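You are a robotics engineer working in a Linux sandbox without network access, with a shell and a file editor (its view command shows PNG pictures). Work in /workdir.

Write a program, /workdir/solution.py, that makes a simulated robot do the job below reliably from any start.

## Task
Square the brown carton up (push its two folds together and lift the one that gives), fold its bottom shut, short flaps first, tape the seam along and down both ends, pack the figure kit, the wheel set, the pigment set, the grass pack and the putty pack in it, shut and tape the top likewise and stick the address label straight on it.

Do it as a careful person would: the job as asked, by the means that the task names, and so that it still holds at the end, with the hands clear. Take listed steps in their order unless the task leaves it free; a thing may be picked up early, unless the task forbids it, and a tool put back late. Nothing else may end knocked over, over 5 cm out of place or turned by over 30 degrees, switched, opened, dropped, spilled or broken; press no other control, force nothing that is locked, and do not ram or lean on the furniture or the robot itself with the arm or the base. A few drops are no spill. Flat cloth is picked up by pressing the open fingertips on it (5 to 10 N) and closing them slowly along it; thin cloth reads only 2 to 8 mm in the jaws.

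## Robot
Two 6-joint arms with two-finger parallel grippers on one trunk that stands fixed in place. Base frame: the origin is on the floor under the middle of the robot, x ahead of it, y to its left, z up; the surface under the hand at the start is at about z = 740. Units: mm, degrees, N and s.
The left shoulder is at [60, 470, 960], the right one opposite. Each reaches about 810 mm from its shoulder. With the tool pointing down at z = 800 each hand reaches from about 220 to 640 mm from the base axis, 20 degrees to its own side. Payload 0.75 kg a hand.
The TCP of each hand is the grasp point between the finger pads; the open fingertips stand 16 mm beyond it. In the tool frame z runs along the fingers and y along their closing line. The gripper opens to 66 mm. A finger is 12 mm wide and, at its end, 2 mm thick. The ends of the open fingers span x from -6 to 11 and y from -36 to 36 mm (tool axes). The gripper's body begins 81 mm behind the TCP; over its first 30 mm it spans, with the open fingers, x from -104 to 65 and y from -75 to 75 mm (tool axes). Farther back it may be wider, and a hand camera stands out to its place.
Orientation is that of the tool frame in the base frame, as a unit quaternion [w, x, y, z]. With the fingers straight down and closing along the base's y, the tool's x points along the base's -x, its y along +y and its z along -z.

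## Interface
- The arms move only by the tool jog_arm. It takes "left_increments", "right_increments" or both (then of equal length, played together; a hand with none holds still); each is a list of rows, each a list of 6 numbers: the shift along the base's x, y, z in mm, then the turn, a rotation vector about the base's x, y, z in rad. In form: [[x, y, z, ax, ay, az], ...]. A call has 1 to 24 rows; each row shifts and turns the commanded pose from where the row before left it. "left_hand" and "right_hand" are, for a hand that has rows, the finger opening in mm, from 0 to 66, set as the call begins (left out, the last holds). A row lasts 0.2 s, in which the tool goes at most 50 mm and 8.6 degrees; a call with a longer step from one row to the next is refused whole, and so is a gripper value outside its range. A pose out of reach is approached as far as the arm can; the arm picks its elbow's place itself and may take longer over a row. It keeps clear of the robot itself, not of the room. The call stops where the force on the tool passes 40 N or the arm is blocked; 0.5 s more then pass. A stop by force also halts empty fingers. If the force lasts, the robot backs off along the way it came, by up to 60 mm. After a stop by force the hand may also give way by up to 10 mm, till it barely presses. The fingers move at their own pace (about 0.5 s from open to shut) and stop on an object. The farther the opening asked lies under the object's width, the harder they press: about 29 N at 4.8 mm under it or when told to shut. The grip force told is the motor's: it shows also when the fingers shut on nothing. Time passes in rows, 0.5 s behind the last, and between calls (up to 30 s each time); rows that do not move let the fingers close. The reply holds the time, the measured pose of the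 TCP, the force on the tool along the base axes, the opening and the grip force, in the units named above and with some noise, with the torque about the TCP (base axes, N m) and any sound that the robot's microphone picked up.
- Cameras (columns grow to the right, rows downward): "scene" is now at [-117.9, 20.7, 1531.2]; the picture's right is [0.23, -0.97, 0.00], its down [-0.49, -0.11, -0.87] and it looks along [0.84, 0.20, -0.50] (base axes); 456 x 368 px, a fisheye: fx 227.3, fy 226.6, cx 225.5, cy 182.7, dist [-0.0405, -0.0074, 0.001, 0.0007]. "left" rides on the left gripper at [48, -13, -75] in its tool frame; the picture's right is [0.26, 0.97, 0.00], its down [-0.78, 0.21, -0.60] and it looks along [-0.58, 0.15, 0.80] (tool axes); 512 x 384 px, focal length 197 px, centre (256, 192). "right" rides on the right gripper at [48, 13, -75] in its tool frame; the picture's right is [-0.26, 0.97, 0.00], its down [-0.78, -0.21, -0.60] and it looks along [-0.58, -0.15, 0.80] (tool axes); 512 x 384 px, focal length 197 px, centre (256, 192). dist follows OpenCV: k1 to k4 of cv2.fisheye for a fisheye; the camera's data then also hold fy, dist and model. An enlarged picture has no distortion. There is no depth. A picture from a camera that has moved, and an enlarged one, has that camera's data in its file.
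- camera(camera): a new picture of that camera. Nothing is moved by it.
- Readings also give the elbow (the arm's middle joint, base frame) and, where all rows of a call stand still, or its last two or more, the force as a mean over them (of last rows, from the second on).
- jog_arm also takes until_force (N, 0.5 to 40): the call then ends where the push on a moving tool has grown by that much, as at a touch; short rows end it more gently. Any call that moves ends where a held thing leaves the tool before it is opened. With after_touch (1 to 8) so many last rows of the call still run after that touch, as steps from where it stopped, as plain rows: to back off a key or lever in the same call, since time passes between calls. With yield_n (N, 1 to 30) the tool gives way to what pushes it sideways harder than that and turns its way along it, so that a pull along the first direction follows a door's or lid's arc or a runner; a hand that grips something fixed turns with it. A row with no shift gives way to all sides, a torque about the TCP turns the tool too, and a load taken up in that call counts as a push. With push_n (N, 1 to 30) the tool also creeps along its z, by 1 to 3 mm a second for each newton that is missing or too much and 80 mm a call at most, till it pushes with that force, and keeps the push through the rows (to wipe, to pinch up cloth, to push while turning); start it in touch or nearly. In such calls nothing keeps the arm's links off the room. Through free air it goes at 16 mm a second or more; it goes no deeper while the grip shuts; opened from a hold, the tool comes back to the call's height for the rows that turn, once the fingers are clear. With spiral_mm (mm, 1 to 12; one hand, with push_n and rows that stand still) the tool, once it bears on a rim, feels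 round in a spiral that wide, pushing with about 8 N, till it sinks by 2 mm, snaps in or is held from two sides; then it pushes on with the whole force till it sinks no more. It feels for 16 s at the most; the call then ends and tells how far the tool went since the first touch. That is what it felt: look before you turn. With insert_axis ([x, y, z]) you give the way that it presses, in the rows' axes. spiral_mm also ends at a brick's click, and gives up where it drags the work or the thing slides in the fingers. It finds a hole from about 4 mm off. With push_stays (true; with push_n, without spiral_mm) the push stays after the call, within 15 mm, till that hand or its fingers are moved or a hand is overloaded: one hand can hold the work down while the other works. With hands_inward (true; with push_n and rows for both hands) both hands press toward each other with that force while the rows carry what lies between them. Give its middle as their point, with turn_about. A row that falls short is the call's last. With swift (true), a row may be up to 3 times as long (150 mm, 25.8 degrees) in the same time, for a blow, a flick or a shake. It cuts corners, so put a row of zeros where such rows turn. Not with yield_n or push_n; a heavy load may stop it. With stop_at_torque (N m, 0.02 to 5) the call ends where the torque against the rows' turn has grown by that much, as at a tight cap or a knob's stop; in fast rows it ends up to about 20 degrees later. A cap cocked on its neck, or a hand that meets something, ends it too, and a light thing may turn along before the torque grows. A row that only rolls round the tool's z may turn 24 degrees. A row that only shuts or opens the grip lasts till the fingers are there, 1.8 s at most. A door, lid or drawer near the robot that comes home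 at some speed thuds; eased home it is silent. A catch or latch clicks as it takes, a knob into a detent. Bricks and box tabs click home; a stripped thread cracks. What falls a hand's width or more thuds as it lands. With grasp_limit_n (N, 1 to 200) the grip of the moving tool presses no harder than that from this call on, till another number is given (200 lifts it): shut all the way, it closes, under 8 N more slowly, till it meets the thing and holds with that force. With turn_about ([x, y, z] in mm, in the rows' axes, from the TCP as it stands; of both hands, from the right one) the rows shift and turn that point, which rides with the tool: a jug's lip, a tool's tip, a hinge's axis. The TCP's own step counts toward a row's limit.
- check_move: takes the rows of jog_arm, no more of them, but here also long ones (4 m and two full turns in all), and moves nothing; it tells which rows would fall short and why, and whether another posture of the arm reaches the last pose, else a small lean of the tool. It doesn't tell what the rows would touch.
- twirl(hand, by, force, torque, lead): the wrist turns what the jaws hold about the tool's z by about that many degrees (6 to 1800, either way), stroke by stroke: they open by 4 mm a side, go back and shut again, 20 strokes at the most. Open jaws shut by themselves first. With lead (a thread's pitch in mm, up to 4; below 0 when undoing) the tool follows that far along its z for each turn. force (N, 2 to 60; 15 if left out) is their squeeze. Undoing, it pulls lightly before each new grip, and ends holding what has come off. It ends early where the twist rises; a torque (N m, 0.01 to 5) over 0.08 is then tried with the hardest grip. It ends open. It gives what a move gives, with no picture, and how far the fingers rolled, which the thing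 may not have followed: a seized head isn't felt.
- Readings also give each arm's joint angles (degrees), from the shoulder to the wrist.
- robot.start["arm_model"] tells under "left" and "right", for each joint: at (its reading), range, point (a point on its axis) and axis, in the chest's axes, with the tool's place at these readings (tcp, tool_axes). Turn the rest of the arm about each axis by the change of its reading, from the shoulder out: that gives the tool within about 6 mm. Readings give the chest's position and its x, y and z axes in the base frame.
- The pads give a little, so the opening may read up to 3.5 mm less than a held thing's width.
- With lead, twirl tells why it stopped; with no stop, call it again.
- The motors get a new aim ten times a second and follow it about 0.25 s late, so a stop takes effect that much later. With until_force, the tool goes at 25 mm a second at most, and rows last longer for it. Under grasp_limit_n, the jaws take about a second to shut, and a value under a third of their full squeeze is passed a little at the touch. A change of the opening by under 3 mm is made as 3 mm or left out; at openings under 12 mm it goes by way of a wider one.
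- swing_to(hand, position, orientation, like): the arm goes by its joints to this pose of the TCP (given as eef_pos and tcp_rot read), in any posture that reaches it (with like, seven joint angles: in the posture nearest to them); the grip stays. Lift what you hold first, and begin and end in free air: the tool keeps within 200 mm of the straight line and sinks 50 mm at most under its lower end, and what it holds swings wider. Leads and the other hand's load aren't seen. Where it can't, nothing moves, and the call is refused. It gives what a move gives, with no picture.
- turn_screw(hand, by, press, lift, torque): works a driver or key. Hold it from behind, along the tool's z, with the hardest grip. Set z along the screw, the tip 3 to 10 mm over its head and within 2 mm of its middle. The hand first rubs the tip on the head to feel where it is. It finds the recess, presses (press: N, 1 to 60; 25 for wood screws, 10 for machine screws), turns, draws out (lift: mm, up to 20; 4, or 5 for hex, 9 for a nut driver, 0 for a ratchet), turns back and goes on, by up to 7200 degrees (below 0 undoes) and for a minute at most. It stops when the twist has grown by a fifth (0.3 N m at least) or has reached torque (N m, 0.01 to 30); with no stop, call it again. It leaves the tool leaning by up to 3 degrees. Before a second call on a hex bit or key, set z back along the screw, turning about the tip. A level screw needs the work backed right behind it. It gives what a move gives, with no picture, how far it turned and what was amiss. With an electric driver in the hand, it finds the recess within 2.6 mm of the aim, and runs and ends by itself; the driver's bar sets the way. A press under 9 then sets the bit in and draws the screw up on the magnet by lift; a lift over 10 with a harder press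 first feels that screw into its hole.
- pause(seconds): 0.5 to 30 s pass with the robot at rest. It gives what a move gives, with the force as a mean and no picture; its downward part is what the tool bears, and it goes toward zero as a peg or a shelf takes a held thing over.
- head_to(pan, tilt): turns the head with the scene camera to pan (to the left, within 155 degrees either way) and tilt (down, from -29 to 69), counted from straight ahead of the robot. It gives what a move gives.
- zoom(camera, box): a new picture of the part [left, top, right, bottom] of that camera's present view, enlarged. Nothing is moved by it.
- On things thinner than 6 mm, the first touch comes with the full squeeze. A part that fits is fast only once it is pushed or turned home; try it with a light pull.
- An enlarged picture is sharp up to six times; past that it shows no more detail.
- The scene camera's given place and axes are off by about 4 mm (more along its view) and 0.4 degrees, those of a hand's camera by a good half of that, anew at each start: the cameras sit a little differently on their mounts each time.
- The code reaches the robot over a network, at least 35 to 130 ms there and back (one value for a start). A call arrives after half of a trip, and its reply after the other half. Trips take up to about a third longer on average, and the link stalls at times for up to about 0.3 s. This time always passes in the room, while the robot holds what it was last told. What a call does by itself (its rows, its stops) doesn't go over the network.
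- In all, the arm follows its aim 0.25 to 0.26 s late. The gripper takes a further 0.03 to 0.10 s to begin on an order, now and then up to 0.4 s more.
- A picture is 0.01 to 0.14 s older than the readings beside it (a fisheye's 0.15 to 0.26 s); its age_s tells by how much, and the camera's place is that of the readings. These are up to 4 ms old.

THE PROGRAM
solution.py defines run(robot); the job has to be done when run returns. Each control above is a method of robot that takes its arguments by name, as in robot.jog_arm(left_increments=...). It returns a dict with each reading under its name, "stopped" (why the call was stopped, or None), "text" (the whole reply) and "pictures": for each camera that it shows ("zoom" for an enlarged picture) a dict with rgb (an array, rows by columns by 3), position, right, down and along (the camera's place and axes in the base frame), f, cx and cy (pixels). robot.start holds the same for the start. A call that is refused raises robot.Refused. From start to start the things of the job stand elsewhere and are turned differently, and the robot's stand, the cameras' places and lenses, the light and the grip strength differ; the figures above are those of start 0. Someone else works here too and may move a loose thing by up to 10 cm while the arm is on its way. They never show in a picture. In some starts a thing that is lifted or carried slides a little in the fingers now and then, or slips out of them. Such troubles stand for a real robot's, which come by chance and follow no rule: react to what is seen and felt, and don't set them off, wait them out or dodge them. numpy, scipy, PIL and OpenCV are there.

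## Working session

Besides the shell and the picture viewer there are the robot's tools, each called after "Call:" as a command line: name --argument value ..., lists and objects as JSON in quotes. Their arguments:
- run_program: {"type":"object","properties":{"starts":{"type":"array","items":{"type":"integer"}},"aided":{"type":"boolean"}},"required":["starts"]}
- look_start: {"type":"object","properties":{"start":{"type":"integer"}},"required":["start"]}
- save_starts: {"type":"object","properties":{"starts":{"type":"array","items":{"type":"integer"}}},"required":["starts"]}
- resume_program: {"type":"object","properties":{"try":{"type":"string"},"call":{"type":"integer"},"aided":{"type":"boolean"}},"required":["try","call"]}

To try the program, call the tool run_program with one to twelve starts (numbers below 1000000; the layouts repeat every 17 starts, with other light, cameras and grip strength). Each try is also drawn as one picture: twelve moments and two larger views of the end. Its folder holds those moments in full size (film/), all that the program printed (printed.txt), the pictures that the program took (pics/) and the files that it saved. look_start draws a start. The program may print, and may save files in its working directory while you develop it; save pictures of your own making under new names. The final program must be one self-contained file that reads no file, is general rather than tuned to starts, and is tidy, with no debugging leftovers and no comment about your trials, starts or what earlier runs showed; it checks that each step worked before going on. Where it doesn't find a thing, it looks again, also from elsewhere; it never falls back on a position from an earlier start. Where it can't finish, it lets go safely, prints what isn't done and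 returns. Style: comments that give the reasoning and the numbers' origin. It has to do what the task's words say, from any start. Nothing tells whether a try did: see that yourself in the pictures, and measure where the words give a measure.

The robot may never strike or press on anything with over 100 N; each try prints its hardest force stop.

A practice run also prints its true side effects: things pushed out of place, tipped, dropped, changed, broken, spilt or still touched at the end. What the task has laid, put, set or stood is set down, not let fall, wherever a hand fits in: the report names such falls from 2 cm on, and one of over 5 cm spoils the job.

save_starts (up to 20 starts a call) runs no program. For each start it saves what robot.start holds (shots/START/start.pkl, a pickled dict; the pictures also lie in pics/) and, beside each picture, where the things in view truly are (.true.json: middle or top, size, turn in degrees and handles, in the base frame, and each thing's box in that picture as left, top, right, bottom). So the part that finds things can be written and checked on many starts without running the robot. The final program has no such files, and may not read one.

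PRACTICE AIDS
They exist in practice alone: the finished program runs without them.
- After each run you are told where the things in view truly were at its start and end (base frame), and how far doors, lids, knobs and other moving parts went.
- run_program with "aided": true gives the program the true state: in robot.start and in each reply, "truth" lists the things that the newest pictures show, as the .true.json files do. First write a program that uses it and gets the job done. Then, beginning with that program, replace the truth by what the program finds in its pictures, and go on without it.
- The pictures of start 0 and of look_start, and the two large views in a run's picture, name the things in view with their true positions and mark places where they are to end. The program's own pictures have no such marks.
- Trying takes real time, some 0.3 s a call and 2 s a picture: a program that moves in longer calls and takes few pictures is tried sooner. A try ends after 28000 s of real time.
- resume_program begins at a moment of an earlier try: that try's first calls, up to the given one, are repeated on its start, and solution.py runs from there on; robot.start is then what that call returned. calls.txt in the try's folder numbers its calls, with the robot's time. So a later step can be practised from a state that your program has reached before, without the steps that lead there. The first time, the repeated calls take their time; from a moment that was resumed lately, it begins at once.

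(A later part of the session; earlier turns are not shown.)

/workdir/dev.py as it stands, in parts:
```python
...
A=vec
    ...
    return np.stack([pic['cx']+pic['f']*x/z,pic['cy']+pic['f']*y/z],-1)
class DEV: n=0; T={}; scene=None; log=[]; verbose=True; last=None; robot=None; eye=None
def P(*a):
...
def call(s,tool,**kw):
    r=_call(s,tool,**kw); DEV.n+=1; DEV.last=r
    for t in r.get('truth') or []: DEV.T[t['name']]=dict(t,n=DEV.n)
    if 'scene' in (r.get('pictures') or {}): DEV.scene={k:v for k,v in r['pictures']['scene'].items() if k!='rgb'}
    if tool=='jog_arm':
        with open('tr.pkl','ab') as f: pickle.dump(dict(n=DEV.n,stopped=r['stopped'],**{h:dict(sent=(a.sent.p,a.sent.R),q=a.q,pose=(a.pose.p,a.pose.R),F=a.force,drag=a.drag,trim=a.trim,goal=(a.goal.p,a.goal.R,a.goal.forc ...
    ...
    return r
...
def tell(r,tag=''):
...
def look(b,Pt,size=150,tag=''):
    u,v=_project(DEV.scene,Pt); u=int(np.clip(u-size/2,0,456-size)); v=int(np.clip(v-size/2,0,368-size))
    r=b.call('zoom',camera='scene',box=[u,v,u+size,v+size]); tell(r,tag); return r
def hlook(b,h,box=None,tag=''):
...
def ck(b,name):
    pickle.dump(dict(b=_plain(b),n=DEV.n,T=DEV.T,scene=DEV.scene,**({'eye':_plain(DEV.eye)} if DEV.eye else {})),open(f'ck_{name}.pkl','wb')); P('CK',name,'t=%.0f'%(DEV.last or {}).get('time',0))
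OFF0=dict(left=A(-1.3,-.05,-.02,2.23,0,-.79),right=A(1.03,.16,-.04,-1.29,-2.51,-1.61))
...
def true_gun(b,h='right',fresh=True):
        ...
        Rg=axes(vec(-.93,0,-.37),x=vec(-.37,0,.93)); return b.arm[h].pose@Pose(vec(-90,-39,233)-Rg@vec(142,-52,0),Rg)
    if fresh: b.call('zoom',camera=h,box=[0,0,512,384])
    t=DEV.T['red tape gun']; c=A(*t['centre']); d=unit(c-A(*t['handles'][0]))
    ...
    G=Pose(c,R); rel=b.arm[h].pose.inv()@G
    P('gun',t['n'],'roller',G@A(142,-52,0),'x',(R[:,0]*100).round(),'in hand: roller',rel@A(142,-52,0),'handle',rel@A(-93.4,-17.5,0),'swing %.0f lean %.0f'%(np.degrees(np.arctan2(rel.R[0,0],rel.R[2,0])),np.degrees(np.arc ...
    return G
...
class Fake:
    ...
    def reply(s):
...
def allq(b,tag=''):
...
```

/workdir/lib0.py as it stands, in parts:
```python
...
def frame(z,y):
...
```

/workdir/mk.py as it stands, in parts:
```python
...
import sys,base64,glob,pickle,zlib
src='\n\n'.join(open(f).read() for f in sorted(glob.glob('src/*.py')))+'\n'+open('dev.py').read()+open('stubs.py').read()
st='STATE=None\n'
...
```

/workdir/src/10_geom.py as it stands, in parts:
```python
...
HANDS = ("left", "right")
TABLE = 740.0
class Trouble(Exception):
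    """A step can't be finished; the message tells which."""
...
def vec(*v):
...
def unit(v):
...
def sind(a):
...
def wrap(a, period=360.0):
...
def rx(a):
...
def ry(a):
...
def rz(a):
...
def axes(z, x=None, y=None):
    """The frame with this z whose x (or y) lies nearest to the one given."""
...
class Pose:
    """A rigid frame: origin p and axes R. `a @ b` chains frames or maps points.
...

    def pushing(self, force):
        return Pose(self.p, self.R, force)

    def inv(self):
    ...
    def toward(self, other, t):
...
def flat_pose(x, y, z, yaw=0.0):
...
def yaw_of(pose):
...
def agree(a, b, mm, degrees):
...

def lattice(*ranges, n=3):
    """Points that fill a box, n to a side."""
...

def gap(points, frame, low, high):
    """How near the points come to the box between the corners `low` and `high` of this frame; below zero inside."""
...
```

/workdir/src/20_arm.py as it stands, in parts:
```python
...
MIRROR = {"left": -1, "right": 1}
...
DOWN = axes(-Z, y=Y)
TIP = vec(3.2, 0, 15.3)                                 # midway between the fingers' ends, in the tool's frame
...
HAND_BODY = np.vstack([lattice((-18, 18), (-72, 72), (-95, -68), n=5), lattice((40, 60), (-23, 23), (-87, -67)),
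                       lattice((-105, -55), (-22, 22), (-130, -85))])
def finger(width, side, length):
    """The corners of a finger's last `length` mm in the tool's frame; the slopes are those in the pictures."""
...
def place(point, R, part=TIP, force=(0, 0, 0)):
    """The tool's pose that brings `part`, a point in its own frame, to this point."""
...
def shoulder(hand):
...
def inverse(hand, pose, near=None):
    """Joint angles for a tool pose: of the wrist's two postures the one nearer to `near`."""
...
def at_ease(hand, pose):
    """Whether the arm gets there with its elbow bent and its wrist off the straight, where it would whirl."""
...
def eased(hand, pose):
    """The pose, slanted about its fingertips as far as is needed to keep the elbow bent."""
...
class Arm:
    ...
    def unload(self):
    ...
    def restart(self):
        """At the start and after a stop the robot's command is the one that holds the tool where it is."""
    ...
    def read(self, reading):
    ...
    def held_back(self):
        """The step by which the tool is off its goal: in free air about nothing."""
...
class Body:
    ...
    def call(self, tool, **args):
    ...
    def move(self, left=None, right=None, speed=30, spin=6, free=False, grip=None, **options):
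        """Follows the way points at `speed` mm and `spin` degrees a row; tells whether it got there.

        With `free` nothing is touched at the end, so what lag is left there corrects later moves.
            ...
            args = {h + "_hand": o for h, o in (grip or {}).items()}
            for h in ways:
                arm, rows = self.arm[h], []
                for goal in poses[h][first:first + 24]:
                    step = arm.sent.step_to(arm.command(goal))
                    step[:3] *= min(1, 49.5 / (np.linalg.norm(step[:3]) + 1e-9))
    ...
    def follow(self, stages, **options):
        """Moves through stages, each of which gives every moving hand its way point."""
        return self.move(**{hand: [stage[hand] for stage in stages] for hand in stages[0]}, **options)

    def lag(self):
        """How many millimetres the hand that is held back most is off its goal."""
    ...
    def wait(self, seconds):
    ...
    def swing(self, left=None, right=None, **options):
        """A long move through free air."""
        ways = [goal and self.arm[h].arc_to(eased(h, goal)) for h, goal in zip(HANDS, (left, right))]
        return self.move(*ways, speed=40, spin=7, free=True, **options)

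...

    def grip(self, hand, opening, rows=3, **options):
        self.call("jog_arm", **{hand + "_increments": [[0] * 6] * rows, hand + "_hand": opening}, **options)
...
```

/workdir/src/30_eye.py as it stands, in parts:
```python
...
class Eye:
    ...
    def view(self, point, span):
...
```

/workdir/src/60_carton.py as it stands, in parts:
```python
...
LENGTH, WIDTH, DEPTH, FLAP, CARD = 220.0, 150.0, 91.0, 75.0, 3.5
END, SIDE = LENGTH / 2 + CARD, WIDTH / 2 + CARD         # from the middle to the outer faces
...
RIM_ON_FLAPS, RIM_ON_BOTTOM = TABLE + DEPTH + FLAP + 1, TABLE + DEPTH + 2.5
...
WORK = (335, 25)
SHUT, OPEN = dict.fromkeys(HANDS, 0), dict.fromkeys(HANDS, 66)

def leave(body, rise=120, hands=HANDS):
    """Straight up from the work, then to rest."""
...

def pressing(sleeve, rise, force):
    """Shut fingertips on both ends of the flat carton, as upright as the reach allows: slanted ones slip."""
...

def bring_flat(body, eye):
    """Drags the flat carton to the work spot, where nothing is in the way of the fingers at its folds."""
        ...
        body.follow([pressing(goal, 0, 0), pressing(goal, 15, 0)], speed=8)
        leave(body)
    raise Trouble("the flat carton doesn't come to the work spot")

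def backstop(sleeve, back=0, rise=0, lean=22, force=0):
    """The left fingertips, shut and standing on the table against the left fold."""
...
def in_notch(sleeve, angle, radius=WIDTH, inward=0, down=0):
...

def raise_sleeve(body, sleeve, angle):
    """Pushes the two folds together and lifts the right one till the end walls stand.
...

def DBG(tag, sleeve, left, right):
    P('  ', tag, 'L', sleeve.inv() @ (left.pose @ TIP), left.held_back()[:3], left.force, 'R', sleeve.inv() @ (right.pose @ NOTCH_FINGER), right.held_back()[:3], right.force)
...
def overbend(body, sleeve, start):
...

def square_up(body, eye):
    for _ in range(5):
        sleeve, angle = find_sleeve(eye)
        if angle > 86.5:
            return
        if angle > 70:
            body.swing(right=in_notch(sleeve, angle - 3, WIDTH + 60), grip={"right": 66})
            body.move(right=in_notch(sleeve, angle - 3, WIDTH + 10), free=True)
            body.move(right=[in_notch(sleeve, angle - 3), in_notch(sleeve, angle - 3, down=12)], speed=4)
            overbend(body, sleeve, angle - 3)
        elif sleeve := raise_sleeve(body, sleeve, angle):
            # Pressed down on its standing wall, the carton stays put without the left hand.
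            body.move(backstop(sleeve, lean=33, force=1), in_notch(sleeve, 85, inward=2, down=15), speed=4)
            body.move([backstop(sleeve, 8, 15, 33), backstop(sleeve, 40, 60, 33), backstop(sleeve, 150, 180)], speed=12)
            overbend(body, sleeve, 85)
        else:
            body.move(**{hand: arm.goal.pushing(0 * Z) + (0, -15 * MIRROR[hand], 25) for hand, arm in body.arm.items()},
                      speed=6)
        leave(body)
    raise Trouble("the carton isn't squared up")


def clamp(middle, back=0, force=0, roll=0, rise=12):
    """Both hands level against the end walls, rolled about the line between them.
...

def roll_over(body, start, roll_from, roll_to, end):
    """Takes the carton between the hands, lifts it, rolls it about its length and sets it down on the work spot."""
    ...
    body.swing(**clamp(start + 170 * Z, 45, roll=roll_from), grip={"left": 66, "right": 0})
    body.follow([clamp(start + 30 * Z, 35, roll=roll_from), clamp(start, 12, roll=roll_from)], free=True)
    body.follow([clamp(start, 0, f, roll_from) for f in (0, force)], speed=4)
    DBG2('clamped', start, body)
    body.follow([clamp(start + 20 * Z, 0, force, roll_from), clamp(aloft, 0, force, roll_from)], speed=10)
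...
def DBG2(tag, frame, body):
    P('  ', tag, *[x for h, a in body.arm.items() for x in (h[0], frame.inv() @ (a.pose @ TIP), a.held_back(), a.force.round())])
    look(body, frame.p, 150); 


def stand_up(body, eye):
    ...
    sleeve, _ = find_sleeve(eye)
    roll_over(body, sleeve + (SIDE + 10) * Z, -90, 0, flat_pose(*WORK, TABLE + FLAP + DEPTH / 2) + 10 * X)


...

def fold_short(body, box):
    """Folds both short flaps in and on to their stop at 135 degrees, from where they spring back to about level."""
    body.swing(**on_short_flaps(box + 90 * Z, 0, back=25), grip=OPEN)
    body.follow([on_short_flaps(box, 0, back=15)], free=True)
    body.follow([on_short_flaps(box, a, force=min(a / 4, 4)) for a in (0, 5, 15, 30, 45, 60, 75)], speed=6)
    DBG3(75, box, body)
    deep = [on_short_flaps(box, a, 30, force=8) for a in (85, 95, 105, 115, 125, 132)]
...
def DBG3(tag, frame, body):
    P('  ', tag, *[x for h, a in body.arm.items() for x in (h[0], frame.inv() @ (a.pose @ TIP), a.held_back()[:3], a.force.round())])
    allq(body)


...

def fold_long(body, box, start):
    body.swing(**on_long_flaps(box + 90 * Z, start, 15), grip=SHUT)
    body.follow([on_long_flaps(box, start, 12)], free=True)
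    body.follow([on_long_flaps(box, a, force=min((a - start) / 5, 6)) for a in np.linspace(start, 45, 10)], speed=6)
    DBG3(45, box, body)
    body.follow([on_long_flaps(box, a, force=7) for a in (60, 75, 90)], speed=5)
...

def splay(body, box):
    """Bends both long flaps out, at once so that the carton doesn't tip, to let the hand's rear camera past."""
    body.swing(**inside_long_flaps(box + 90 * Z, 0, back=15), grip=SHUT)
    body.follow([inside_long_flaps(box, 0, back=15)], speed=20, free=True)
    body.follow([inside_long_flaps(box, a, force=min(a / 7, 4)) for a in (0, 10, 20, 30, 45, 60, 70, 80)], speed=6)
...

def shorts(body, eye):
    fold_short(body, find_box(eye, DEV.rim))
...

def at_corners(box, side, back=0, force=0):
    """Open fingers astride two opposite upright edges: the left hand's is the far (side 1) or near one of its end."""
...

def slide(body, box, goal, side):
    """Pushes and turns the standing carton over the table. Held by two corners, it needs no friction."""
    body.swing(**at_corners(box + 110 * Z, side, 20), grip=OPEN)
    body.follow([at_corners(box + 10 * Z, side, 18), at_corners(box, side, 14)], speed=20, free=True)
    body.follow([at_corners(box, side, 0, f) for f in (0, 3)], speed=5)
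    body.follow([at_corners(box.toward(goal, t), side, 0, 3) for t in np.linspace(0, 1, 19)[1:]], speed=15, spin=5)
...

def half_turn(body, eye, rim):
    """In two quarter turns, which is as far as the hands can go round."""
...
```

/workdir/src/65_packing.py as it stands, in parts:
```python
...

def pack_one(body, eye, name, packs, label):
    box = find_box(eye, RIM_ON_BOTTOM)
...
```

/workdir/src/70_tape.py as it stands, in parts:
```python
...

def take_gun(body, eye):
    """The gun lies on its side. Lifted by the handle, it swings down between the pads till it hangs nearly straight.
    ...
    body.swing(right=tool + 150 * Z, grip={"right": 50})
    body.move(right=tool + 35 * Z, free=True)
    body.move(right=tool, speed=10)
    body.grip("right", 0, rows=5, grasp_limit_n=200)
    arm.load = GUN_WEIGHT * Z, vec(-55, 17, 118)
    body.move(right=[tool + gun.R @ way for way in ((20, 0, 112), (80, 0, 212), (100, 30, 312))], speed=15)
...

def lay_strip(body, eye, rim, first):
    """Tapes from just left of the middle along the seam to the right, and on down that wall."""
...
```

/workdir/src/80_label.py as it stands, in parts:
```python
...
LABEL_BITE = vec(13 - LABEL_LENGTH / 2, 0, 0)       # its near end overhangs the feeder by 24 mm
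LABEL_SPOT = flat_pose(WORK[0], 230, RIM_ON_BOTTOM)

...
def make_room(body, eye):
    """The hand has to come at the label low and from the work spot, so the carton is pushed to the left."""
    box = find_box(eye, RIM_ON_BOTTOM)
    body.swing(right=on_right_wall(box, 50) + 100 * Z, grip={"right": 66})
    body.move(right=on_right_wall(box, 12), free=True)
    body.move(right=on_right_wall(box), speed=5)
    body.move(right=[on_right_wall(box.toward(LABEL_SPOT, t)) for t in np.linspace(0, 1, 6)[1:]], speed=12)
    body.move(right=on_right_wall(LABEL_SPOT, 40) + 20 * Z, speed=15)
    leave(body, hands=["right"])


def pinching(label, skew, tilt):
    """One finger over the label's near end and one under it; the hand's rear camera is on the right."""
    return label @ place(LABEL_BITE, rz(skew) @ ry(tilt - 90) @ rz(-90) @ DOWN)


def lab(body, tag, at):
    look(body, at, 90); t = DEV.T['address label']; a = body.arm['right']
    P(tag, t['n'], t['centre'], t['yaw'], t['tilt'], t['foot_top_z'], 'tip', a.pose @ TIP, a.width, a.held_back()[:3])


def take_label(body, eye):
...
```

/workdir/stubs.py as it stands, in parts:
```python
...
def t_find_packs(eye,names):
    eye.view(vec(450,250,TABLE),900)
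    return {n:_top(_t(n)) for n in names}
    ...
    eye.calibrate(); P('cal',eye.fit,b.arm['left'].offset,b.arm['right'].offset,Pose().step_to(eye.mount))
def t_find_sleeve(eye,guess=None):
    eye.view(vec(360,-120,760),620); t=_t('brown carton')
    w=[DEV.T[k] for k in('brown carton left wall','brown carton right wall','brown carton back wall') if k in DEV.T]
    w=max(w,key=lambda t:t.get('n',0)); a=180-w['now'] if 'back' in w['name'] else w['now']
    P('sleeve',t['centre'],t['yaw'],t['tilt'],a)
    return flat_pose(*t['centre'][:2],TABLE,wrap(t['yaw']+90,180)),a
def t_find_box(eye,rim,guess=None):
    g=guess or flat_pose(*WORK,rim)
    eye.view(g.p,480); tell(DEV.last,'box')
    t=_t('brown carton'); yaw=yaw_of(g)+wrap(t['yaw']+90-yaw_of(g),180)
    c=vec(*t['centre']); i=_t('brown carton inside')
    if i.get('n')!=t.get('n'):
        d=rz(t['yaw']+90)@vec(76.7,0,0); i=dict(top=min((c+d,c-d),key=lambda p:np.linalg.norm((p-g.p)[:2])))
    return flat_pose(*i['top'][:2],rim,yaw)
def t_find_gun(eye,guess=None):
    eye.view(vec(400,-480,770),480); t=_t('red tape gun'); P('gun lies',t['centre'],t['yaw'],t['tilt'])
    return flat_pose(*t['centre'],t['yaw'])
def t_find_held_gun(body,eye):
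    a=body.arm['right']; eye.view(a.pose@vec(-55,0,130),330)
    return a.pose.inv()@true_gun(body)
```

View /workdir/v/a.png

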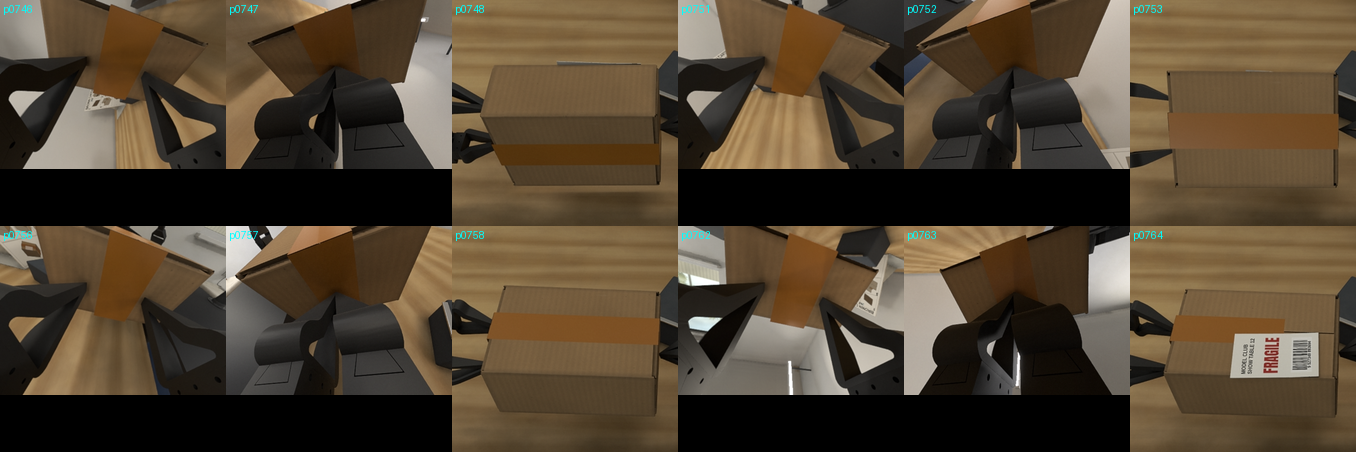

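```bash
cd /workdir
cp -r src src_old1
python3 - <<'E'
s=open('src/20_arm.py').read()
s=s.replace('''        """Follows the way points at `speed` mm and `spin` degrees a row; tells whether it got there.
''','''        """Follows the way points at `speed` mm and `spin` degrees a row.
''')
s=s.replace('''                for h in ways:
                    self.arm[h].restart()
                return False
''','''                for h in ways:
                    self.arm[h].restart()
                raise Trouble(f"an arm was stopped ({reply['stopped'] or 'out of reach'})")
''')
s=s.replace('''.held_back()
        return True
''','''.held_back()
''')
s=s.replace("        return self.move(**{hand: [stage","        self.move(**{hand: [stage").replace("        return self.move(*ways, speed=40","        self.move(*ways, speed=40")
s=s.replace('''    def grip(self, hand,''','''    def leave(self, hands=HANDS, rise=120):
        """Straight up from the work, then to rest."""
        self.follow([{hand: eased(hand, self.arm[hand].goal.pushing(0 * Z) + t * rise * Z) for hand in hands}
                     for t in (0.25, 0.5, 0.75, 1)])
        self.rest(hands)

    def grip(self, hand,''')
open('src/20_arm.py','w').write(s)

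s=open('src/10_geom.py').read()
s=s.replace('''    def pushing(self''','''    def __sub__(self, shift):
        return self + -shift

    def pushing(self''')
s=s.replace('''def lattice(''','''def confirm(found, expected, name):
    """Others work here too, so a thing is looked at again when the hands have come up to it."""
    if not agree(found, expected, 8, 6):
        raise Trouble(f"the {name} has been moved")


def lattice(''')
open('src/10_geom.py','w').write(s)
E
cat > src/50_packs.py <<'E'
# ---------------------------------------------------------------- handling the packs

# A pack's frame lies in the middle of its top, x along its length.
PACKS = {"figure kit": (84, 52, 26), "wheel set": (66, 44, 30), "pigment set": (88, 34, 34),
         "grass pack": (58, 42, 24), "putty pack": (78, 30, 28)}
# Where packs wait while the carton is made: left of all that work, and far enough apart for the fingers.
WAITING = [(545, 610), (425, 560), (545, 490), (425, 440), (545, 370), (425, 680)]
HAND_OVER = [(300, 150), (275, 125)]        # both hands reach these
PACK_GRIP = 12                      # N: holds a pack of 100 g many times over and doesn't crush it
PACKING_PITCH = 14                  # the hand's rear camera then passes above the carton's rim
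HOVER = 80                          # from this height the hand doesn't hide the pack


def pack_opening(name):
    return min(66, PACKS[name][1] + 18)


def pack_grip(name, flip, pitch, roll):
    """The tool's pose in the pack's frame. The tips go 13 mm deep, or less where the lower one would meet the table."""
    depth = min(13, PACKS[name][2] - 3 - (pack_opening(name) / 2 + 1.5) * abs(sind(roll)))
    return place(-depth * Z, rz(flip) @ rx(roll) @ ry(-pitch) @ DOWN)


def obstacles(name, packs, label):
    """Boxes (frame, low corner, high corner) that a hand at this pack has to keep off."""
    boxes = [(pose, np.multiply(PACKS[other], (-0.5, -0.5, -1)), np.multiply(PACKS[other], (0.5, 0.5, 0)))
             for other, pose in packs.items() if other != name]
    feeder = (label, (-57, -60, -75), (86, 60, 0))
    trunk = (Pose(), (-999, -999, 0), (176 + 16, 999, 833 + 16))       # the robot itself keeps 25 mm off its plate
    leaflet = (Pose(), (max(550, packs[name].p[0] + 60), -999, 0), (999, -60, 1100))
    return boxes + [feeder, trunk, leaflet]


def choose_grip(name, packs, label, hands=HANDS, pitches=(PACKING_PITCH, 0, 22, 30, 38, -14, -22, -30, -38)):
    """The hand and the grip (flip, pitch, roll) that reach this pack with the least slant and the most room.

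    Pitch is about the closing line and keeps the pads flat on the pack, so it costs less than roll.
    """
    boxes, options = obstacles(name, packs, label), []
    outline = np.vstack([HAND_BODY] + [finger(pack_opening(name), s, d) for s in (1, -1) for d in (12, 25, 40, 60)])
    for grip in itertools.product((0, 180), pitches, (0, 8, -8, 14, -14, 19, -19, 24, -24)):
        local = pack_grip(name, *grip)
        tool = packs[name] @ local
        bite = -(local @ TIP)[2] - PACKS[name][1] / 2 * abs(np.tan(np.radians(grip[2])))     # of the upper finger
        for hand in hands:
            if bite > 4 and at_ease(hand, tool) and at_ease(hand, tool + HOVER * Z):
                room = min(gap(tool @ outline, *box) for box in boxes)
                cost = abs(grip[2]) + 0.3 * abs(grip[1] - PACKING_PITCH) + 0.03 * abs(inverse(hand, tool)[5])
                options.append((cost + 5 * max(0, 12 - room) + 50 * (hand == "right"), hand, grip))
    return min(options)[1:] if options else (None, None)


def check_hold(body, hand, name):
    if not PACKS[name][1] - 8 < body.arm[hand].width < PACKS[name][1] + 6:
        raise Trouble(f"the {name} isn't in the fingers")


def pick_pack(body, eye, name, packs, hand, grip):
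    """Takes the pack and lifts it over its neighbours."""
    arm, local = body.arm[hand], pack_grip(name, *grip)
    body.swing(**{hand: packs[name] @ local + HOVER * Z}, grip={hand: pack_opening(name)})
    pack = find_pack(eye, name, packs[name])
    confirm(pack, packs[name], name)
    tool = pack @ local
    body.move(**{hand: tool + 25 * Z}, speed=20, free=True)
    confirm(find_pack(eye, name, pack), pack, name)
    body.move(**{hand: tool}, speed=8)
    if arm.held_back()[2] > 5:
        raise Trouble(f"a finger has landed on the {name}")
    body.grip(hand, 0, rows=8, grasp_limit_n=PACK_GRIP)
    check_hold(body, hand, name)
    body.move(**{hand: tool + 52 * Z}, speed=15)
    check_hold(body, hand, name)


def release(body, hand, opening, way_out):
    body.grip(hand, opening, grasp_limit_n=200)
    body.move(**{hand: body.arm[hand].goal.pushing(0 * Z) + way_out}, speed=20)


def set_aside(body, eye, name, packs, label):
    """Moves one pack to a free waiting place or, from the right hand's side, to where the left can take it."""
    hand, grip = choose_grip(name, packs, label)
    if hand is None:
        raise Trouble(f"the {name} lies out of reach")
    others = [pose.p[:2] for other, pose in packs.items() if other != name]
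    spots = [s for s in (WAITING if hand == "left" else HAND_OVER) if all(np.hypot(*(s - p)) > 90 for p in others)]
    local = pack_grip(name, 0, grip[1], 0)      # once it is lifted, a pack lies square between the pads
    turns = sorted(range(-165, 181, 15), key=abs)
    ends = [flat_pose(*s, TABLE + PACKS[name][2], yaw) @ local for s in spots for yaw in turns]
    end = next((e for e in ends if at_ease(hand, e) and at_ease(hand, e + HOVER * Z)), None)
    if end is None:
        raise Trouble(f"there is no free place for the {name}")
    pick_pack(body, eye, name, packs, hand, grip)
    lifted = body.arm[hand].goal
    if lifted.p[0] > 450 and lifted.p[1] < 200:     # first back from the label feeder
        back = unit((shoulder(hand) - lifted.p) * (1, 1, 0))
        way = lifted + 70 * back
        if hand == "right":                         # this one has to pass in front of it
            way = flat_pose(390, -220, TABLE + PACKS[name][2] + 52, 60) @ local
        body.swing(**{hand: way})
    body.swing(**{hand: end + 52 * Z})
    check_hold(body, hand, name)
    body.move(**{hand: end + 12 * Z}, speed=15, free=True)
    body.move(**{hand: end}, speed=5)
    DBGP(body, hand, name, end @ local.inv())
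    release(body, hand, pack_opening(name), HOVER * Z)
    body.rest([hand])


def DBGP(body, hand, name, want):
    look(body, want.p, 76); t = DEV.T[name]
    P('  set', name, want.inv() @ t['centre'] + PACKS[name][2] / 2 * Z, round(wrap(t['yaw'] - yaw_of(want), 180)), t['tilt'], body.arm[hand].width, body.arm[hand].held_back()[:3])


def clear_packs(body, eye):
    """Squaring and turning the carton need the whole middle of the table, so the packs wait at the side."""
    label = find_label(eye)
    packs = find_packs(eye, PACKS)
    astray = [name for name, pose in packs.items() if pose.p[1] < 340]
    if not astray:
        return True
    set_aside(body, eye, max(astray, key=lambda name: packs[name].p[1]), packs, label)
E
python3 - <<'E'
s=open('src/60_carton.py').read()
a=s.index('def leave(body'); b=s.index('def pressing(')
s=s[:a]+s[b:]
s=s.replace('leave(body)','body.leave()')
a=s.index('def bring_flat('); b=s.index('def backstop(')
s=s[:a]+'''def drag_flat(body, eye, sleeve, goal):
    body.swing(**pressing(sleeve, 110, 0), grip=SHUT)
    body.follow([pressing(sleeve, 25, 0)], free=True)
    confirm(find_sleeve(eye, sleeve)[0], sleeve, "carton")
    body.follow([pressing(sleeve, 0, 0), pressing(sleeve, 0, 10)], speed=6)
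    body.follow([pressing(sleeve.toward(goal, t), 0, 10) for t in np.linspace(0, 1, 9)[1:]], speed=10, spin=3)
    body.follow([pressing(goal, 0, 0), pressing(goal, 15, 0)], speed=8)


'''+s[b:]
a=s.index('def raise_sleeve('); b=s.index('def DBG(')
s=s[:a]+'''def raise_sleeve(body, eye, sleeve, angle):
    """Pushes the two folds together and lifts the right one till the end walls stand; gives the carton's frame then.

    A fingertip jams if it is slid over the table, so the left one is set down and the carton is pushed up to it.
    """
    left, right = (body.arm[hand] for hand in HANDS)
    beside = in_notch(sleeve, angle) + sleeve.R @ (0, -10, 0)
    body.swing(backstop(sleeve, 5, 160), beside + 160 * Z, grip={"left": 0, "right": 66})
    body.move(backstop(sleeve, 5, 15), beside + 15 * Z, free=True)
    confirm(find_sleeve(eye, sleeve)[0], sleeve, "carton")
    body.move(backstop(sleeve, 5), beside, speed=4)
    sleeve = sleeve + sleeve.R @ (0, 5 + left.held_back()[1], 0)
    body.move(right=in_notch(sleeve, angle), speed=4)
    body.move(backstop(sleeve, force=11), in_notch(sleeve, angle, inward=12))
    DBG('squeezed', sleeve, left, right)
    for last in (30, 84):
        stages = [{"left": backstop(sleeve, lean=np.interp(a, (50, 84), (22, 33)), force=force),
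                   "right": in_notch(sleeve, a, inward=force, down=max(a - 30, 0) / 9)}
                  for a in range(6, last + 1, 6) if a > angle for force in [np.interp(a, (14, 30, 84), (12, 8, 3))]]
        if stages and body.lag() < 9:
            body.follow(stages, speed=last / 12)
        DBG(last, sleeve, left, right)
        angle = max(angle, last)
    if body.lag() >= 9:
        body.move(**{hand: arm.goal.pushing(0 * Z) + (0, -15 * MIRROR[hand], 25) for hand, arm in body.arm.items()},
                  speed=6)
        raise Trouble("a fingertip has lost its fold")
    return sleeve


'''+s[b:]
a=s.index('def square_up('); b=s.index('def clamp(')
s=s[:a]+'''def square_up(body, eye):
    sleeve, angle = find_sleeve(eye)
    spot = flat_pose(*WORK, TABLE)      # there nothing is in the way of the fingers at the folds
    if angle > 86.5:
        return True
    if angle < 10 and not agree(sleeve, spot, 10, 4):
        drag_flat(body, eye, sleeve, spot)
    elif angle > 70:
        body.swing(right=in_notch(sleeve, angle - 3, WIDTH + 60), grip={"right": 66})
        body.move(right=in_notch(sleeve, angle - 3, WIDTH + 10), free=True)
        body.move(right=[in_notch(sleeve, angle - 3), in_notch(sleeve, angle - 3, down=12)], speed=4)
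        overbend(body, sleeve, angle - 3)
    else:
        sleeve = raise_sleeve(body, eye, sleeve, angle)
        # Pressed down on its standing wall, the carton stays put without the left hand.
        body.move(backstop(sleeve, lean=33, force=1), in_notch(sleeve, 85, inward=2, down=15), speed=4)
        body.move([backstop(sleeve, 8, 15, 33), backstop(sleeve, 40, 60, 33), backstop(sleeve, 150, 180)], speed=12)
        overbend(body, sleeve, 85)
    body.leave()


'''+s[b:]
s=s.replace("def roll_over(body, start, roll_from, roll_to, end):","def roll_over(body, start, roll_from, roll_to, end, check):")
s=s.replace('''clamp(start, 12, roll=roll_from)], free=True)
''','''clamp(start, 12, roll=roll_from)], free=True)
    check()
''')
s=s.replace('''    look(body, frame.p, 150); 
''','''    allq(body)
''')
s=s.replace('''flat_pose(*WORK, TABLE + FLAP + DEPTH / 2) + 10 * X)
''','''flat_pose(*WORK, TABLE + FLAP + DEPTH / 2) + 10 * X,
              lambda: confirm(find_sleeve(eye, sleeve)[0], sleeve, "carton"))
    return True
''')
s=s.replace("def fold_short(body, box):","def fold_short(body, eye, rim):")
s=s.replace('''    body.swing(**on_short_flaps(box + 90 * Z, 0, back=25), grip=OPEN)
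    body.follow([on_short_flaps(box, 0, back=15)], free=True)
    body.follow([on_short_flaps(box, a, force=min(a / 4, 4)) for a in (0, 5, 15, 30, 45, 60, 75)], speed=6)
''','''    box, short, _ = find_box(eye, rim)
    if min(short) > 78:         # under that, the long flaps would jam on their edges
        return True
    start = min(*short, 70)
    body.swing(**on_short_flaps(box + 90 * Z, start, back=25), grip=OPEN)
    body.follow([on_short_flaps(box, start, back=15)], free=True)
    confirm(find_box(eye, rim, box)[0], box, "carton")
    body.follow([on_short_flaps(box, a, force=min((a - start) / 4, 4)) for a in np.linspace(start, 75, 8)], speed=6)
''')
s=s.replace('''def fold_long(body, box, start):
''','''def fold_long(body, eye, rim):
    """Shuts both long flaps and holds them a while. They spring back to about 53 degrees, till they are taped."""
    box, _, long = find_box(eye, rim)
    if min(long) > 45:
        return True
    start = min(*long, 30)
''')
s=s.replace('''    body.follow([on_long_flaps(box, start, 12)], free=True)
''','''    body.follow([on_long_flaps(box, start, 12)], free=True)
    confirm(find_box(eye, rim, box)[0], box, "carton")
''')
s=s.replace('''def splay(body, box):
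    """Bends both long flaps out, at once so that the carton doesn't tip, to let the hand's rear camera past."""
''','''def splay(body, eye):
    """Bends both long flaps out, at once so that the carton doesn't tip, to let the hand's rear camera past."""
    box, _, long = find_box(eye, RIM_ON_BOTTOM)
    if max(long) < -36:
        return True
''')
s=s.replace('''    body.follow([inside_long_flaps(box, 0, back=15)], speed=20''','''    confirm(find_box(eye, RIM_ON_BOTTOM, box)[0], box, "carton")
    body.follow([inside_long_flaps(box, 0, back=15)], speed=20''')
a=s.index('def shorts('); b=s.index('def at_corners(')
s=s[:a]+s[b:]
s=s.replace("def slide(body, box, goal, side):","def slide(body, eye, box, goal, side):")
s=s.replace('''    body.follow([at_corners(box + 10 * Z, side, 18), at_corners(box, side, 14)], speed=20, free=True)
''','''    body.follow([at_corners(box + 55 * Z, side, 18)], free=True)
    confirm(find_box(eye, box.p[2], box)[0], box, "carton")
    body.follow([at_corners(box + 10 * Z, side, 18), at_corners(box, side, 14)], speed=20, free=True)
''')
a=s.index('def half_turn(')
s=s[:a]+'''def turn_across(body, eye, rim):
    """The first quarter of a half turn; the hands can't go round farther in one."""
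    box = find_box(eye, rim)[0]
    if abs(yaw_of(box)) > 70:
        return True
    slide(body, eye, box, flat_pose(*WORK, rim, 90), 1)


def turn_along(body, eye, rim):
    box = find_box(eye, rim, flat_pose(*WORK, rim, -60))[0]
    if agree(box, flat_pose(*WORK, rim), 20, 8):
        return True
    slide(body, eye, box, flat_pose(*WORK, rim), -1)


def turn_over(body, eye):
    """Onto its taped bottom, held by the middle of its walls."""
    box = find_box(eye, RIM_ON_FLAPS)[0]
    roll_over(body, box - (DEPTH / 2 + 4) * Z, 0, -180, flat_pose(*WORK, TABLE + CARD + DEPTH / 2 + 4),
              lambda: confirm(find_box(eye, RIM_ON_FLAPS, box)[0], box, "carton"))
    return True
'''
open('src/60_carton.py','w').write(s)

s=open('src/65_packing.py').read()
a=s.index('def pack_one(')
s=s[:a]+'''def pack_next(body, eye):
    box = find_box(eye, RIM_ON_BOTTOM)[0]
    inside = find_packed(eye, box)
    left_over = [name for name in PACKS if name not in inside]
    if not left_over:
        return True
    name, packs, label = left_over[0], find_packs(eye, left_over), find_label(eye)
    hand, grip = choose_grip(name, packs, label, ["left"], [PACKING_PITCH])
    if hand is None:
        return set_aside(body, eye, name, packs, label)
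    pick_pack(body, eye, name, packs, hand, grip)
    arm, tool = body.arm[hand], in_berth(box, name)
    inward = -0.25 * BERTHS[name][0] * box.R[:, 1]
    high = RIM_ON_BOTTOM + FLAP + 60
    above = tool + inward + (high - tool.p[2]) * Z
    body.move(left=eased(hand, arm.goal + (high - arm.goal.p[2]) * Z), speed=25)
    body.swing(left=above)
    check_hold(body, hand, name)
    confirm(find_box(eye, RIM_ON_BOTTOM, box)[0], box, "carton")
    body.move(left=tool + inward + 55 * Z, speed=20, free=True)
    body.move(left=[tool + 10 * Z, tool], speed=6)
    DBGP(body, hand, name, tool @ pack_grip(name, 0, PACKING_PITCH, 0).inv())
    body.grip(hand, min(66, PACKS[name][1] + 7), grasp_limit_n=200)
    body.move(left=[tool - 25 * tool.R[:, 2], tool + inward + 55 * Z], speed=8)
    body.move(left=above, speed=25)
    body.rest([hand])
'''
open('src/65_packing.py','w').write(s)

s=open('src/70_tape.py').read()
s=s.replace('''    body.move(right=tool + 35 * Z, free=True)
''','''    body.move(right=tool + 40 * Z, free=True)
    confirm(find_gun(eye, gun), gun, "tape gun")
''')
s=s.replace('''    arm.load = GUN_WEIGHT * Z, vec(-55''','''    check_gun(body)
    arm.load = GUN_WEIGHT * Z, vec(-55''')
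s=s.replace('''def take_gun(''','''def check_gun(body):
    if not 16 < body.arm["right"].width < 30:       # the handle is 23 mm thick
        raise Trouble("the tape gun isn't in the fingers")


def take_gun(''')
a=s.index('def lay_strip(')
s=s[:a]+'''def lay_strip(body, eye, rim, hold):
    """Tapes from just left of the middle along the seam to the right, and on down that wall."""
    arm = body.arm["right"]
    check_gun(body)
    box = find_box(eye, rim)[0]
    held = find_held_gun(body, eye)
    arm.contact, arm.load = held @ ROLLER, (GUN_WEIGHT * Z, held @ GUN_MIDDLE)
    if hold:
        body.swing(left=holding_down(box, 100) + 60 * Y, grip={"left": 56})
        body.move(left=holding_down(box, 60), free=True)
        confirm(find_box(eye, rim, box)[0], box, "carton")
        body.move(left=[holding_down(box, 40), holding_down(box, 6, 8), holding_down(box, 0, 15)], speed=5)
        DBG3('held', box, body)
    top = 1 + ROLLER_RADIUS
    body.move(right=[rolling(box, held, -190, 75, 25, aside=-10), rolling(box, held, -100, 75, 35, aside=-5),
                     rolling(box, held, 20, top + 20, 38)], speed=20, spin=4, free=True)
    check_gun(body)
    held = find_held_gun(body, eye)
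    confirm(find_box(eye, rim, box)[0], box, "carton")
    body.move(right=[rolling(box, held, 20, top, 38, (0, -f)) for f in (3, 10)], speed=5)
    DBG4('down', box, body)
    body.move(right=rolling(box, held, -105, top, 38, (-1, -10)), speed=5)
    DBG4('end', box, body)
    if hold:
        body.move(left=[holding_down(box, 0), holding_down(box, 25) + 45 * Y], speed=8)
    else:
        body.swing(left=backing(box, 50, 45), grip={"left": 66})
    body.move(left=backing(box, -30, 12), free=True, grip={"left": 66})
    body.move(left=backing(box, -30), speed=4)
    wall = -END - ROLLER_RADIUS
    body.move(right=[rolling(box, held, -110, top + 9, 42), rolling(box, held, wall - 12, top + 6, 55),
                     rolling(box, held, wall - 14, -12, 64)], speed=6, spin=3, free=True)
    check_gun(body)
    held = find_held_gun(body, eye)
    body.move(right=rolling(box, held, wall - 3, -12, 66), speed=4)
    DBG4('touch', box, body)
    # Pressed on the wall, the handle twists by 7.5 degrees between the pads, till its tail bears on a finger.
    twisted = held @ place(HANDLE, rz(-7.5), HANDLE)
    body.follow([{"left": backing(box, z, 0, 6), "right": rolling(box, twisted, wall, z, 60, (6, 0))}
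                 for z in (-30, -60)], speed=4, spin=2)
    DBG4('wall', box, body)
    # Tipped up, the gun bears on its blade, some 35 mm above the roller, and that cuts the tape.
    body.follow([{"left": backing(box, z, 0, 7), "right": rolling(box, twisted, wall - off, -60, lean, (7, 0))}
                 for lean, off, z in ((50, 0, -55), (43, 0, -40), (38, 5, -30), (34, 9, -27))], speed=5, spin=2)
    DBG4('cut', box, body)
    body.move(left=backing(box, -30, 15), speed=10,
              right=[rolling(box, held, wall - 25, -45, 38), rolling(box, held, wall - 70, -5, 32)])
    body.leave(["left"])
    body.move(right=GUN_READY, speed=20, spin=4, free=True)


def wall_taped(body, eye, box):
    body.swing(right=place(box @ (0, -END - 130, 20), rx(60) @ rz(90) @ DOWN), grip={"right": 66})
    taped = tape_on_wall(eye, box)
    body.rest(["right"])
    return taped


def tape_right_half(body, eye, rim):
    box, _, long = find_box(eye, rim)
    if tape_on_top(eye, box) and wall_taped(body, eye, box):
        return True
    gun = take_gun(body, eye)
    lay_strip(body, eye, rim, hold=min(long) < 80)
    put_gun_back(body, eye, gun)
'''
open('src/70_tape.py','w').write(s)

s=open('src/80_label.py').read()
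s=s.replace("flat_pose(WORK[0], 230,","flat_pose(WORK[0] - 10, 205,")
s=s.replace('''    box = find_box(eye, RIM_ON_BOTTOM)
    body.swing(right=on_right_wall(box, 50) + 100 * Z, grip={"right": 66})
    body.move(right=on_right_wall(box, 12), free=True)
''','''    box = find_box(eye, RIM_ON_BOTTOM)[0]
    if box.p[1] > LABEL_SPOT.p[1] - 20:
        return True
    body.swing(right=on_right_wall(box, 50) + 100 * Z, grip={"right": 66})
    body.move(right=on_right_wall(box, 12), free=True)
''').replace('leave(body, hands=["right"])','body.leave(["right"])')
a=s.index('def lab(')
s=s[:a]+'''def lab(body, tag, frame):
    look(body, frame.p, 90); t = DEV.T['address label']; a = body.arm['right']
    P('  ', tag, frame.inv() @ t['centre'], round(wrap(t['yaw'] + 90 - yaw_of(frame), 180), 1), t['tilt'], t['foot_top_z'], a.width, a.held_back()[:3])


def take_label(body, eye):
    """Draws the label off its feeder. Gives the frame of its pinched end in the tool's frame."""
    label = find_label(eye)
    skew = next((s for s in range(0, 41, 4) if at_ease("right", pinching(label, s) + 25 * Z)), None)
    if skew is None:
        raise Trouble("the label lies out of reach")
    tool, back = pinching(label, skew), label.R @ rz(skew) @ -X
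    body.swing(right=tool + 70 * back + 90 * Z, grip={"right": 24})
    body.move(right=tool + 35 * back + 5 * Z, free=True)
    body.move(right=tool, speed=6)
    body.grip("right", 0, rows=5, grasp_limit_n=200)
    lab(body, 'shut', label)
    body.move(right=[tool + 4 * back + 15 * Z, tool + 16 * back + 35 * Z, tool + 36 * back + 65 * Z], speed=4)
    body.move(right=tool + 90 * back + 135 * Z, speed=12)
    return Pose(TIP, axes(Y, x=tool.R.T @ label.R[:, 0]))


def laying(spot, held, rise):
    """The pinched end slopes by 28 degrees, so that the finger under it stays off the carton."""
    return spot @ Pose(LABEL_BITE + rise * Z, ry(28)) @ held.inv()


def on_label(spot, along, rise=0, force=0):
    return (spot @ place((along, 0, rise), ry(20) @ DOWN)).pushing(-force * Z)


def stick_label(body, eye):
    """As the leaflet shows it: on one flap, along the seam, in the middle of its length."""
    box = find_box(eye, RIM_ON_BOTTOM, LABEL_SPOT)[0]
    spot = box @ flat_pose(-36, 0, 2, 90)
    held = take_label(body, eye)
    body.swing(right=eased("right", laying(spot, held, 115) - 40 * Y))
    body.move(right=laying(spot, held, 85), speed=15, free=True)
    confirm(find_box(eye, RIM_ON_BOTTOM, box)[0], box, "carton")
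    held = find_held_label(body, eye, held)
    lab(body, 'hang', spot)
    body.move(right=laying(spot, held, 10), speed=5)
    lab(body, 'laid', spot)
    body.swing(left=on_label(spot, 30, 90), grip={"left": 44})
    body.move(left=on_label(spot, 30, 20), free=True)
    body.move(left=[on_label(spot, 30), on_label(spot, 30, force=8)], speed=5)
    body.grip("right", 10)
    body.move(right=laying(spot, held, 10) - 25 * spot.R[:, 0], speed=4)
    body.move(right=laying(spot, held, 35) - 60 * spot.R[:, 0], speed=10)
    body.leave(["right"])
    for along in (46, 23, 0, -23, -46):
        body.move(left=[body.arm["left"].goal.pushing(0 * Z) + 14 * Z, on_label(spot, along, 14), on_label(spot, along),
                        on_label(spot, along, force=9)], speed=7)
    body.leave(["left"])
    lab(body, 'stuck', find_box(eye, RIM_ON_BOTTOM, box)[0] @ flat_pose(-36, 0, 2, 90))
    return True
'''
s=s.replace("def pinching(label, skew, tilt):","def pinching(label, skew):").replace("ry(tilt - 90)","ry(-68)")
open('src/80_label.py','w').write(s)
E
cat > src/90_run.py <<'E'
# ---------------------------------------------------------------- the job

def withdraw(body):
    """Lets go and takes both hands up and back to rest."""
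    for hand, arm in body.arm.items():
        arm.unload()
        body.grip(hand, min(66, arm.width + 12), grasp_limit_n=200)
    body.leave()


def see_through(body, eye, step, *args, rounds=4):
    """Repeats a step, which begins by looking and says True once its work is done."""
    for _ in range(rounds):
        try:
            if step(body, eye, *args):
                return
        except Trouble as trouble:
            import traceback
            P('TROUBLE', step.__name__, trouble, [f'{f.name}:{f.lineno}' for f in traceback.extract_tb(trouble.__traceback__)][2:]); ck(body, f'trouble{DEV.n}')
            withdraw(body)
    raise Trouble(f"{step.__name__} isn't done")


def shutting(rim):
    return [(fold_short, rim), (fold_long, rim), (tape_right_half, rim), (turn_across, rim), (turn_along, rim), (tape_right_half, rim)]


PLAN = [(clear_packs,), (square_up,), (stand_up,), *shutting(RIM_ON_FLAPS), (turn_over,), (splay,), (pack_next,),
        *shutting(RIM_ON_BOTTOM), (make_room,), (stick_label,)]
ROUNDS = {clear_packs: 12, square_up: 9, pack_next: 11}
E
python3 - <<'E'
s=open('stubs.py').read()
a=s.index('def t_find_box'); b=s.index('def t_find_gun')
s=s[:a]+'''def t_find_box(eye,rim,guess=None):
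    g=guess or flat_pose(*WORK,rim)
    eye.view(g.p,480)
    t=_t('brown carton'); yaw=yaw_of(g)+wrap(t['yaw']+90-yaw_of(g),180); c=vec(*t['centre'])
    w=[DEV.T[k] for k in DEV.T if k.startswith('brown carton ') and k.split()[2] in('left','right','back','inside') and DEV.T[k].get('n')==t.get('n')]
    d=rz(t['yaw']+90)@vec(76.7,0,0); ref=np.array((w[0].get('centre') or w[0]['top']) if w else g.p)
    p=min((c+d,c-d),key=lambda p:np.linalg.norm((p-ref)[:2]))
    k='bottom' if rim>880 else 'top'; f=lambda n:DEV.T.get(f'brown carton {n} {k} flap',{}).get('now',0)
    def pair(a,b):
        u=[DEV.T.get(f'brown carton {n} {k} flap',{'n':-1,'now':0}) for n in(a,b)]; m=max(x.get('n',0) for x in u)
        return [x['now'] for x in u if x.get('n',0)==m]
    r=flat_pose(*p[:2],rim,yaw),pair('left','right'),pair('front','back')
    if guess is None: P('box',p[:2],round(yaw,1),t['tilt'],r[1],r[2])
    return r
def t_find_packed(eye,box):
    eye.view(box.p+vec(10,0,-50),300)
    return [n for n in PACKS if (np.abs(box.inv()@_t(n)['centre'])[:2]<(75,110)).all()]
def t_tape_on_top(eye,box):
    eye.view(box.p,300); DEV.T['taped']=not DEV.T.get('taped',True); return DEV.T['taped']
def t_tape_on_wall(eye,box):
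    eye.body.wait(.5); hlook(eye.body,'right'); return True
def t_find_held_label(body,eye,held):
    eye.view(body.arm['right'].pose@held@vec(45,0,0),280); return held
'''+s[b:]
s=s.replace("def t_find_sleeve(eye,guess=None):\n    eye.view(vec(360,-120,760),620)","def t_find_sleeve(eye,guess=None):\n    eye.view(vec(360,-110,760),640)")
s=s.replace("    P('sleeve'","    if guess is None: P('sleeve'").replace("t=_t('red tape gun'); P('gun lies'","t=_t('red tape gun'); guess or P('gun lies'")
s+='''def plan(first=0,last=99):
    def mk(i,s):
        f=lambda b,eye: see_through(b,eye,*s,rounds=ROUNDS.get(s[0],4)); f.__name__=f's{i:02d}_{s[0].__name__}'; return f
    return [mk(i,s) for i,s in enumerate(PLAN) if first<=i<=last]
def rest(b,eye): b.rest()
'''
s=s.replace("eye.view(vec(450,250,TABLE),900)","eye.view(vec(450,250,TABLE),1000)")
open('stubs.py','w').write(s)
s=open('dev.py').read()
s=s.replace("    for t in r.get('truth') or []: DEV.T[t['name']]=dict(t,n=DEV.n)\n    if 'scene'","    for t in r.get('truth') or []: DEV.T[t['name']]=dict(t,n=DEV.n)\n    DEV.time=r.get('time',DEV.time)\n    if 'scene'")
s=s.replace("class DEV: n=0;","class DEV: n=0; time=0;").replace("(DEV.last or {}).get('time',0)","DEV.time")
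s=s.replace("    P('gun',t['n'],'roller',G@A(142,-52,0),'x',(R[:,0]*100).round(),'in hand: roller',rel@A(142,-52,0),'handle',rel@A(-93.4,-17.5,0),'swing","    P('ingun',rel@A(142,-52,0),rel@A(-93.4,-17.5,0),'swing")
s=s.replace("if fresh: b.call('zoom',camera=h,box=[0,0,512,384])","if fresh and DEV.T['red tape gun'].get('n')!=DEV.n: look(b,b.arm[h].pose@vec(-55,0,130),100)")
s=s.replace("    r=b.call('zoom',camera='scene',box=[u,v,u+size,v+size]); tell(r,tag); return r","    return b.call('zoom',camera='scene',box=[u,v,u+size,v+size])")
open('dev.py','w').write(s)
E
cat > e1.py <<'E'
def run(robot):
    DEV.verbose=False
    use_stubs(); drive(robot,[calibrate,rest]+plan())
E
python3 mk.py e1.py; python3 - <<'E'
exec(open('env.py').read())
print(pinching(Pose(),0).R.T@Z, [ (i,s[0].__name__) for i,s in enumerate(PLAN)])
held=Pose(TIP, axes(Y, x=pinching(Pose(),0).R.T@X))
for cy in (185,205,225):
  spot=flat_pose(340,cy,833.5)@flat_pose(-36,0,2,90)
  print([inverse('right',laying(spot,held,r)).round() for r in (10,85)], inverse('left',on_label(spot,46)).round())
E
```

```text
[-0.   0.9 -0.4] [(0, 'clear_packs'), (1, 'square_up'), (2, 'stand_up'), (3, 'fold_short'), (4, 'fold_long'), (5, 'tape_right_half'), (6, 'turn_across'), (7, 'turn_along'), (8, 'tape_right_half'), (9, 'turn_over'), (10, 'splay'), (11, 'pack_next'), (12, 'fold_short'), (13, 'fold_long'), (14, 'tape_right_half'), (15, 'turn_across'), (16, 'turn_along'), (17, 'tape_right_half'), (18, 'make_room'), (19, 'stick_label')]
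[array([ 60.,  44.,  84., 103.,  27., -30.]), array([60., 36., 83., 85., 27., -9.])] [ 34.   5. 131.  29.  36. 101.]
[array([ 61.,  47.,  78.,  98.,  26., -24.]), array([61., 39., 77., 79., 26., -3.])] [ 30.   3. 134.  30.  36.  97.]
[array([ 62.,  50.,  72.,  92.,  25., -16.]), array([62., 43., 71., 73., 26.,  4.])] [ 27.   2. 136.  30.  37.  93.]
```

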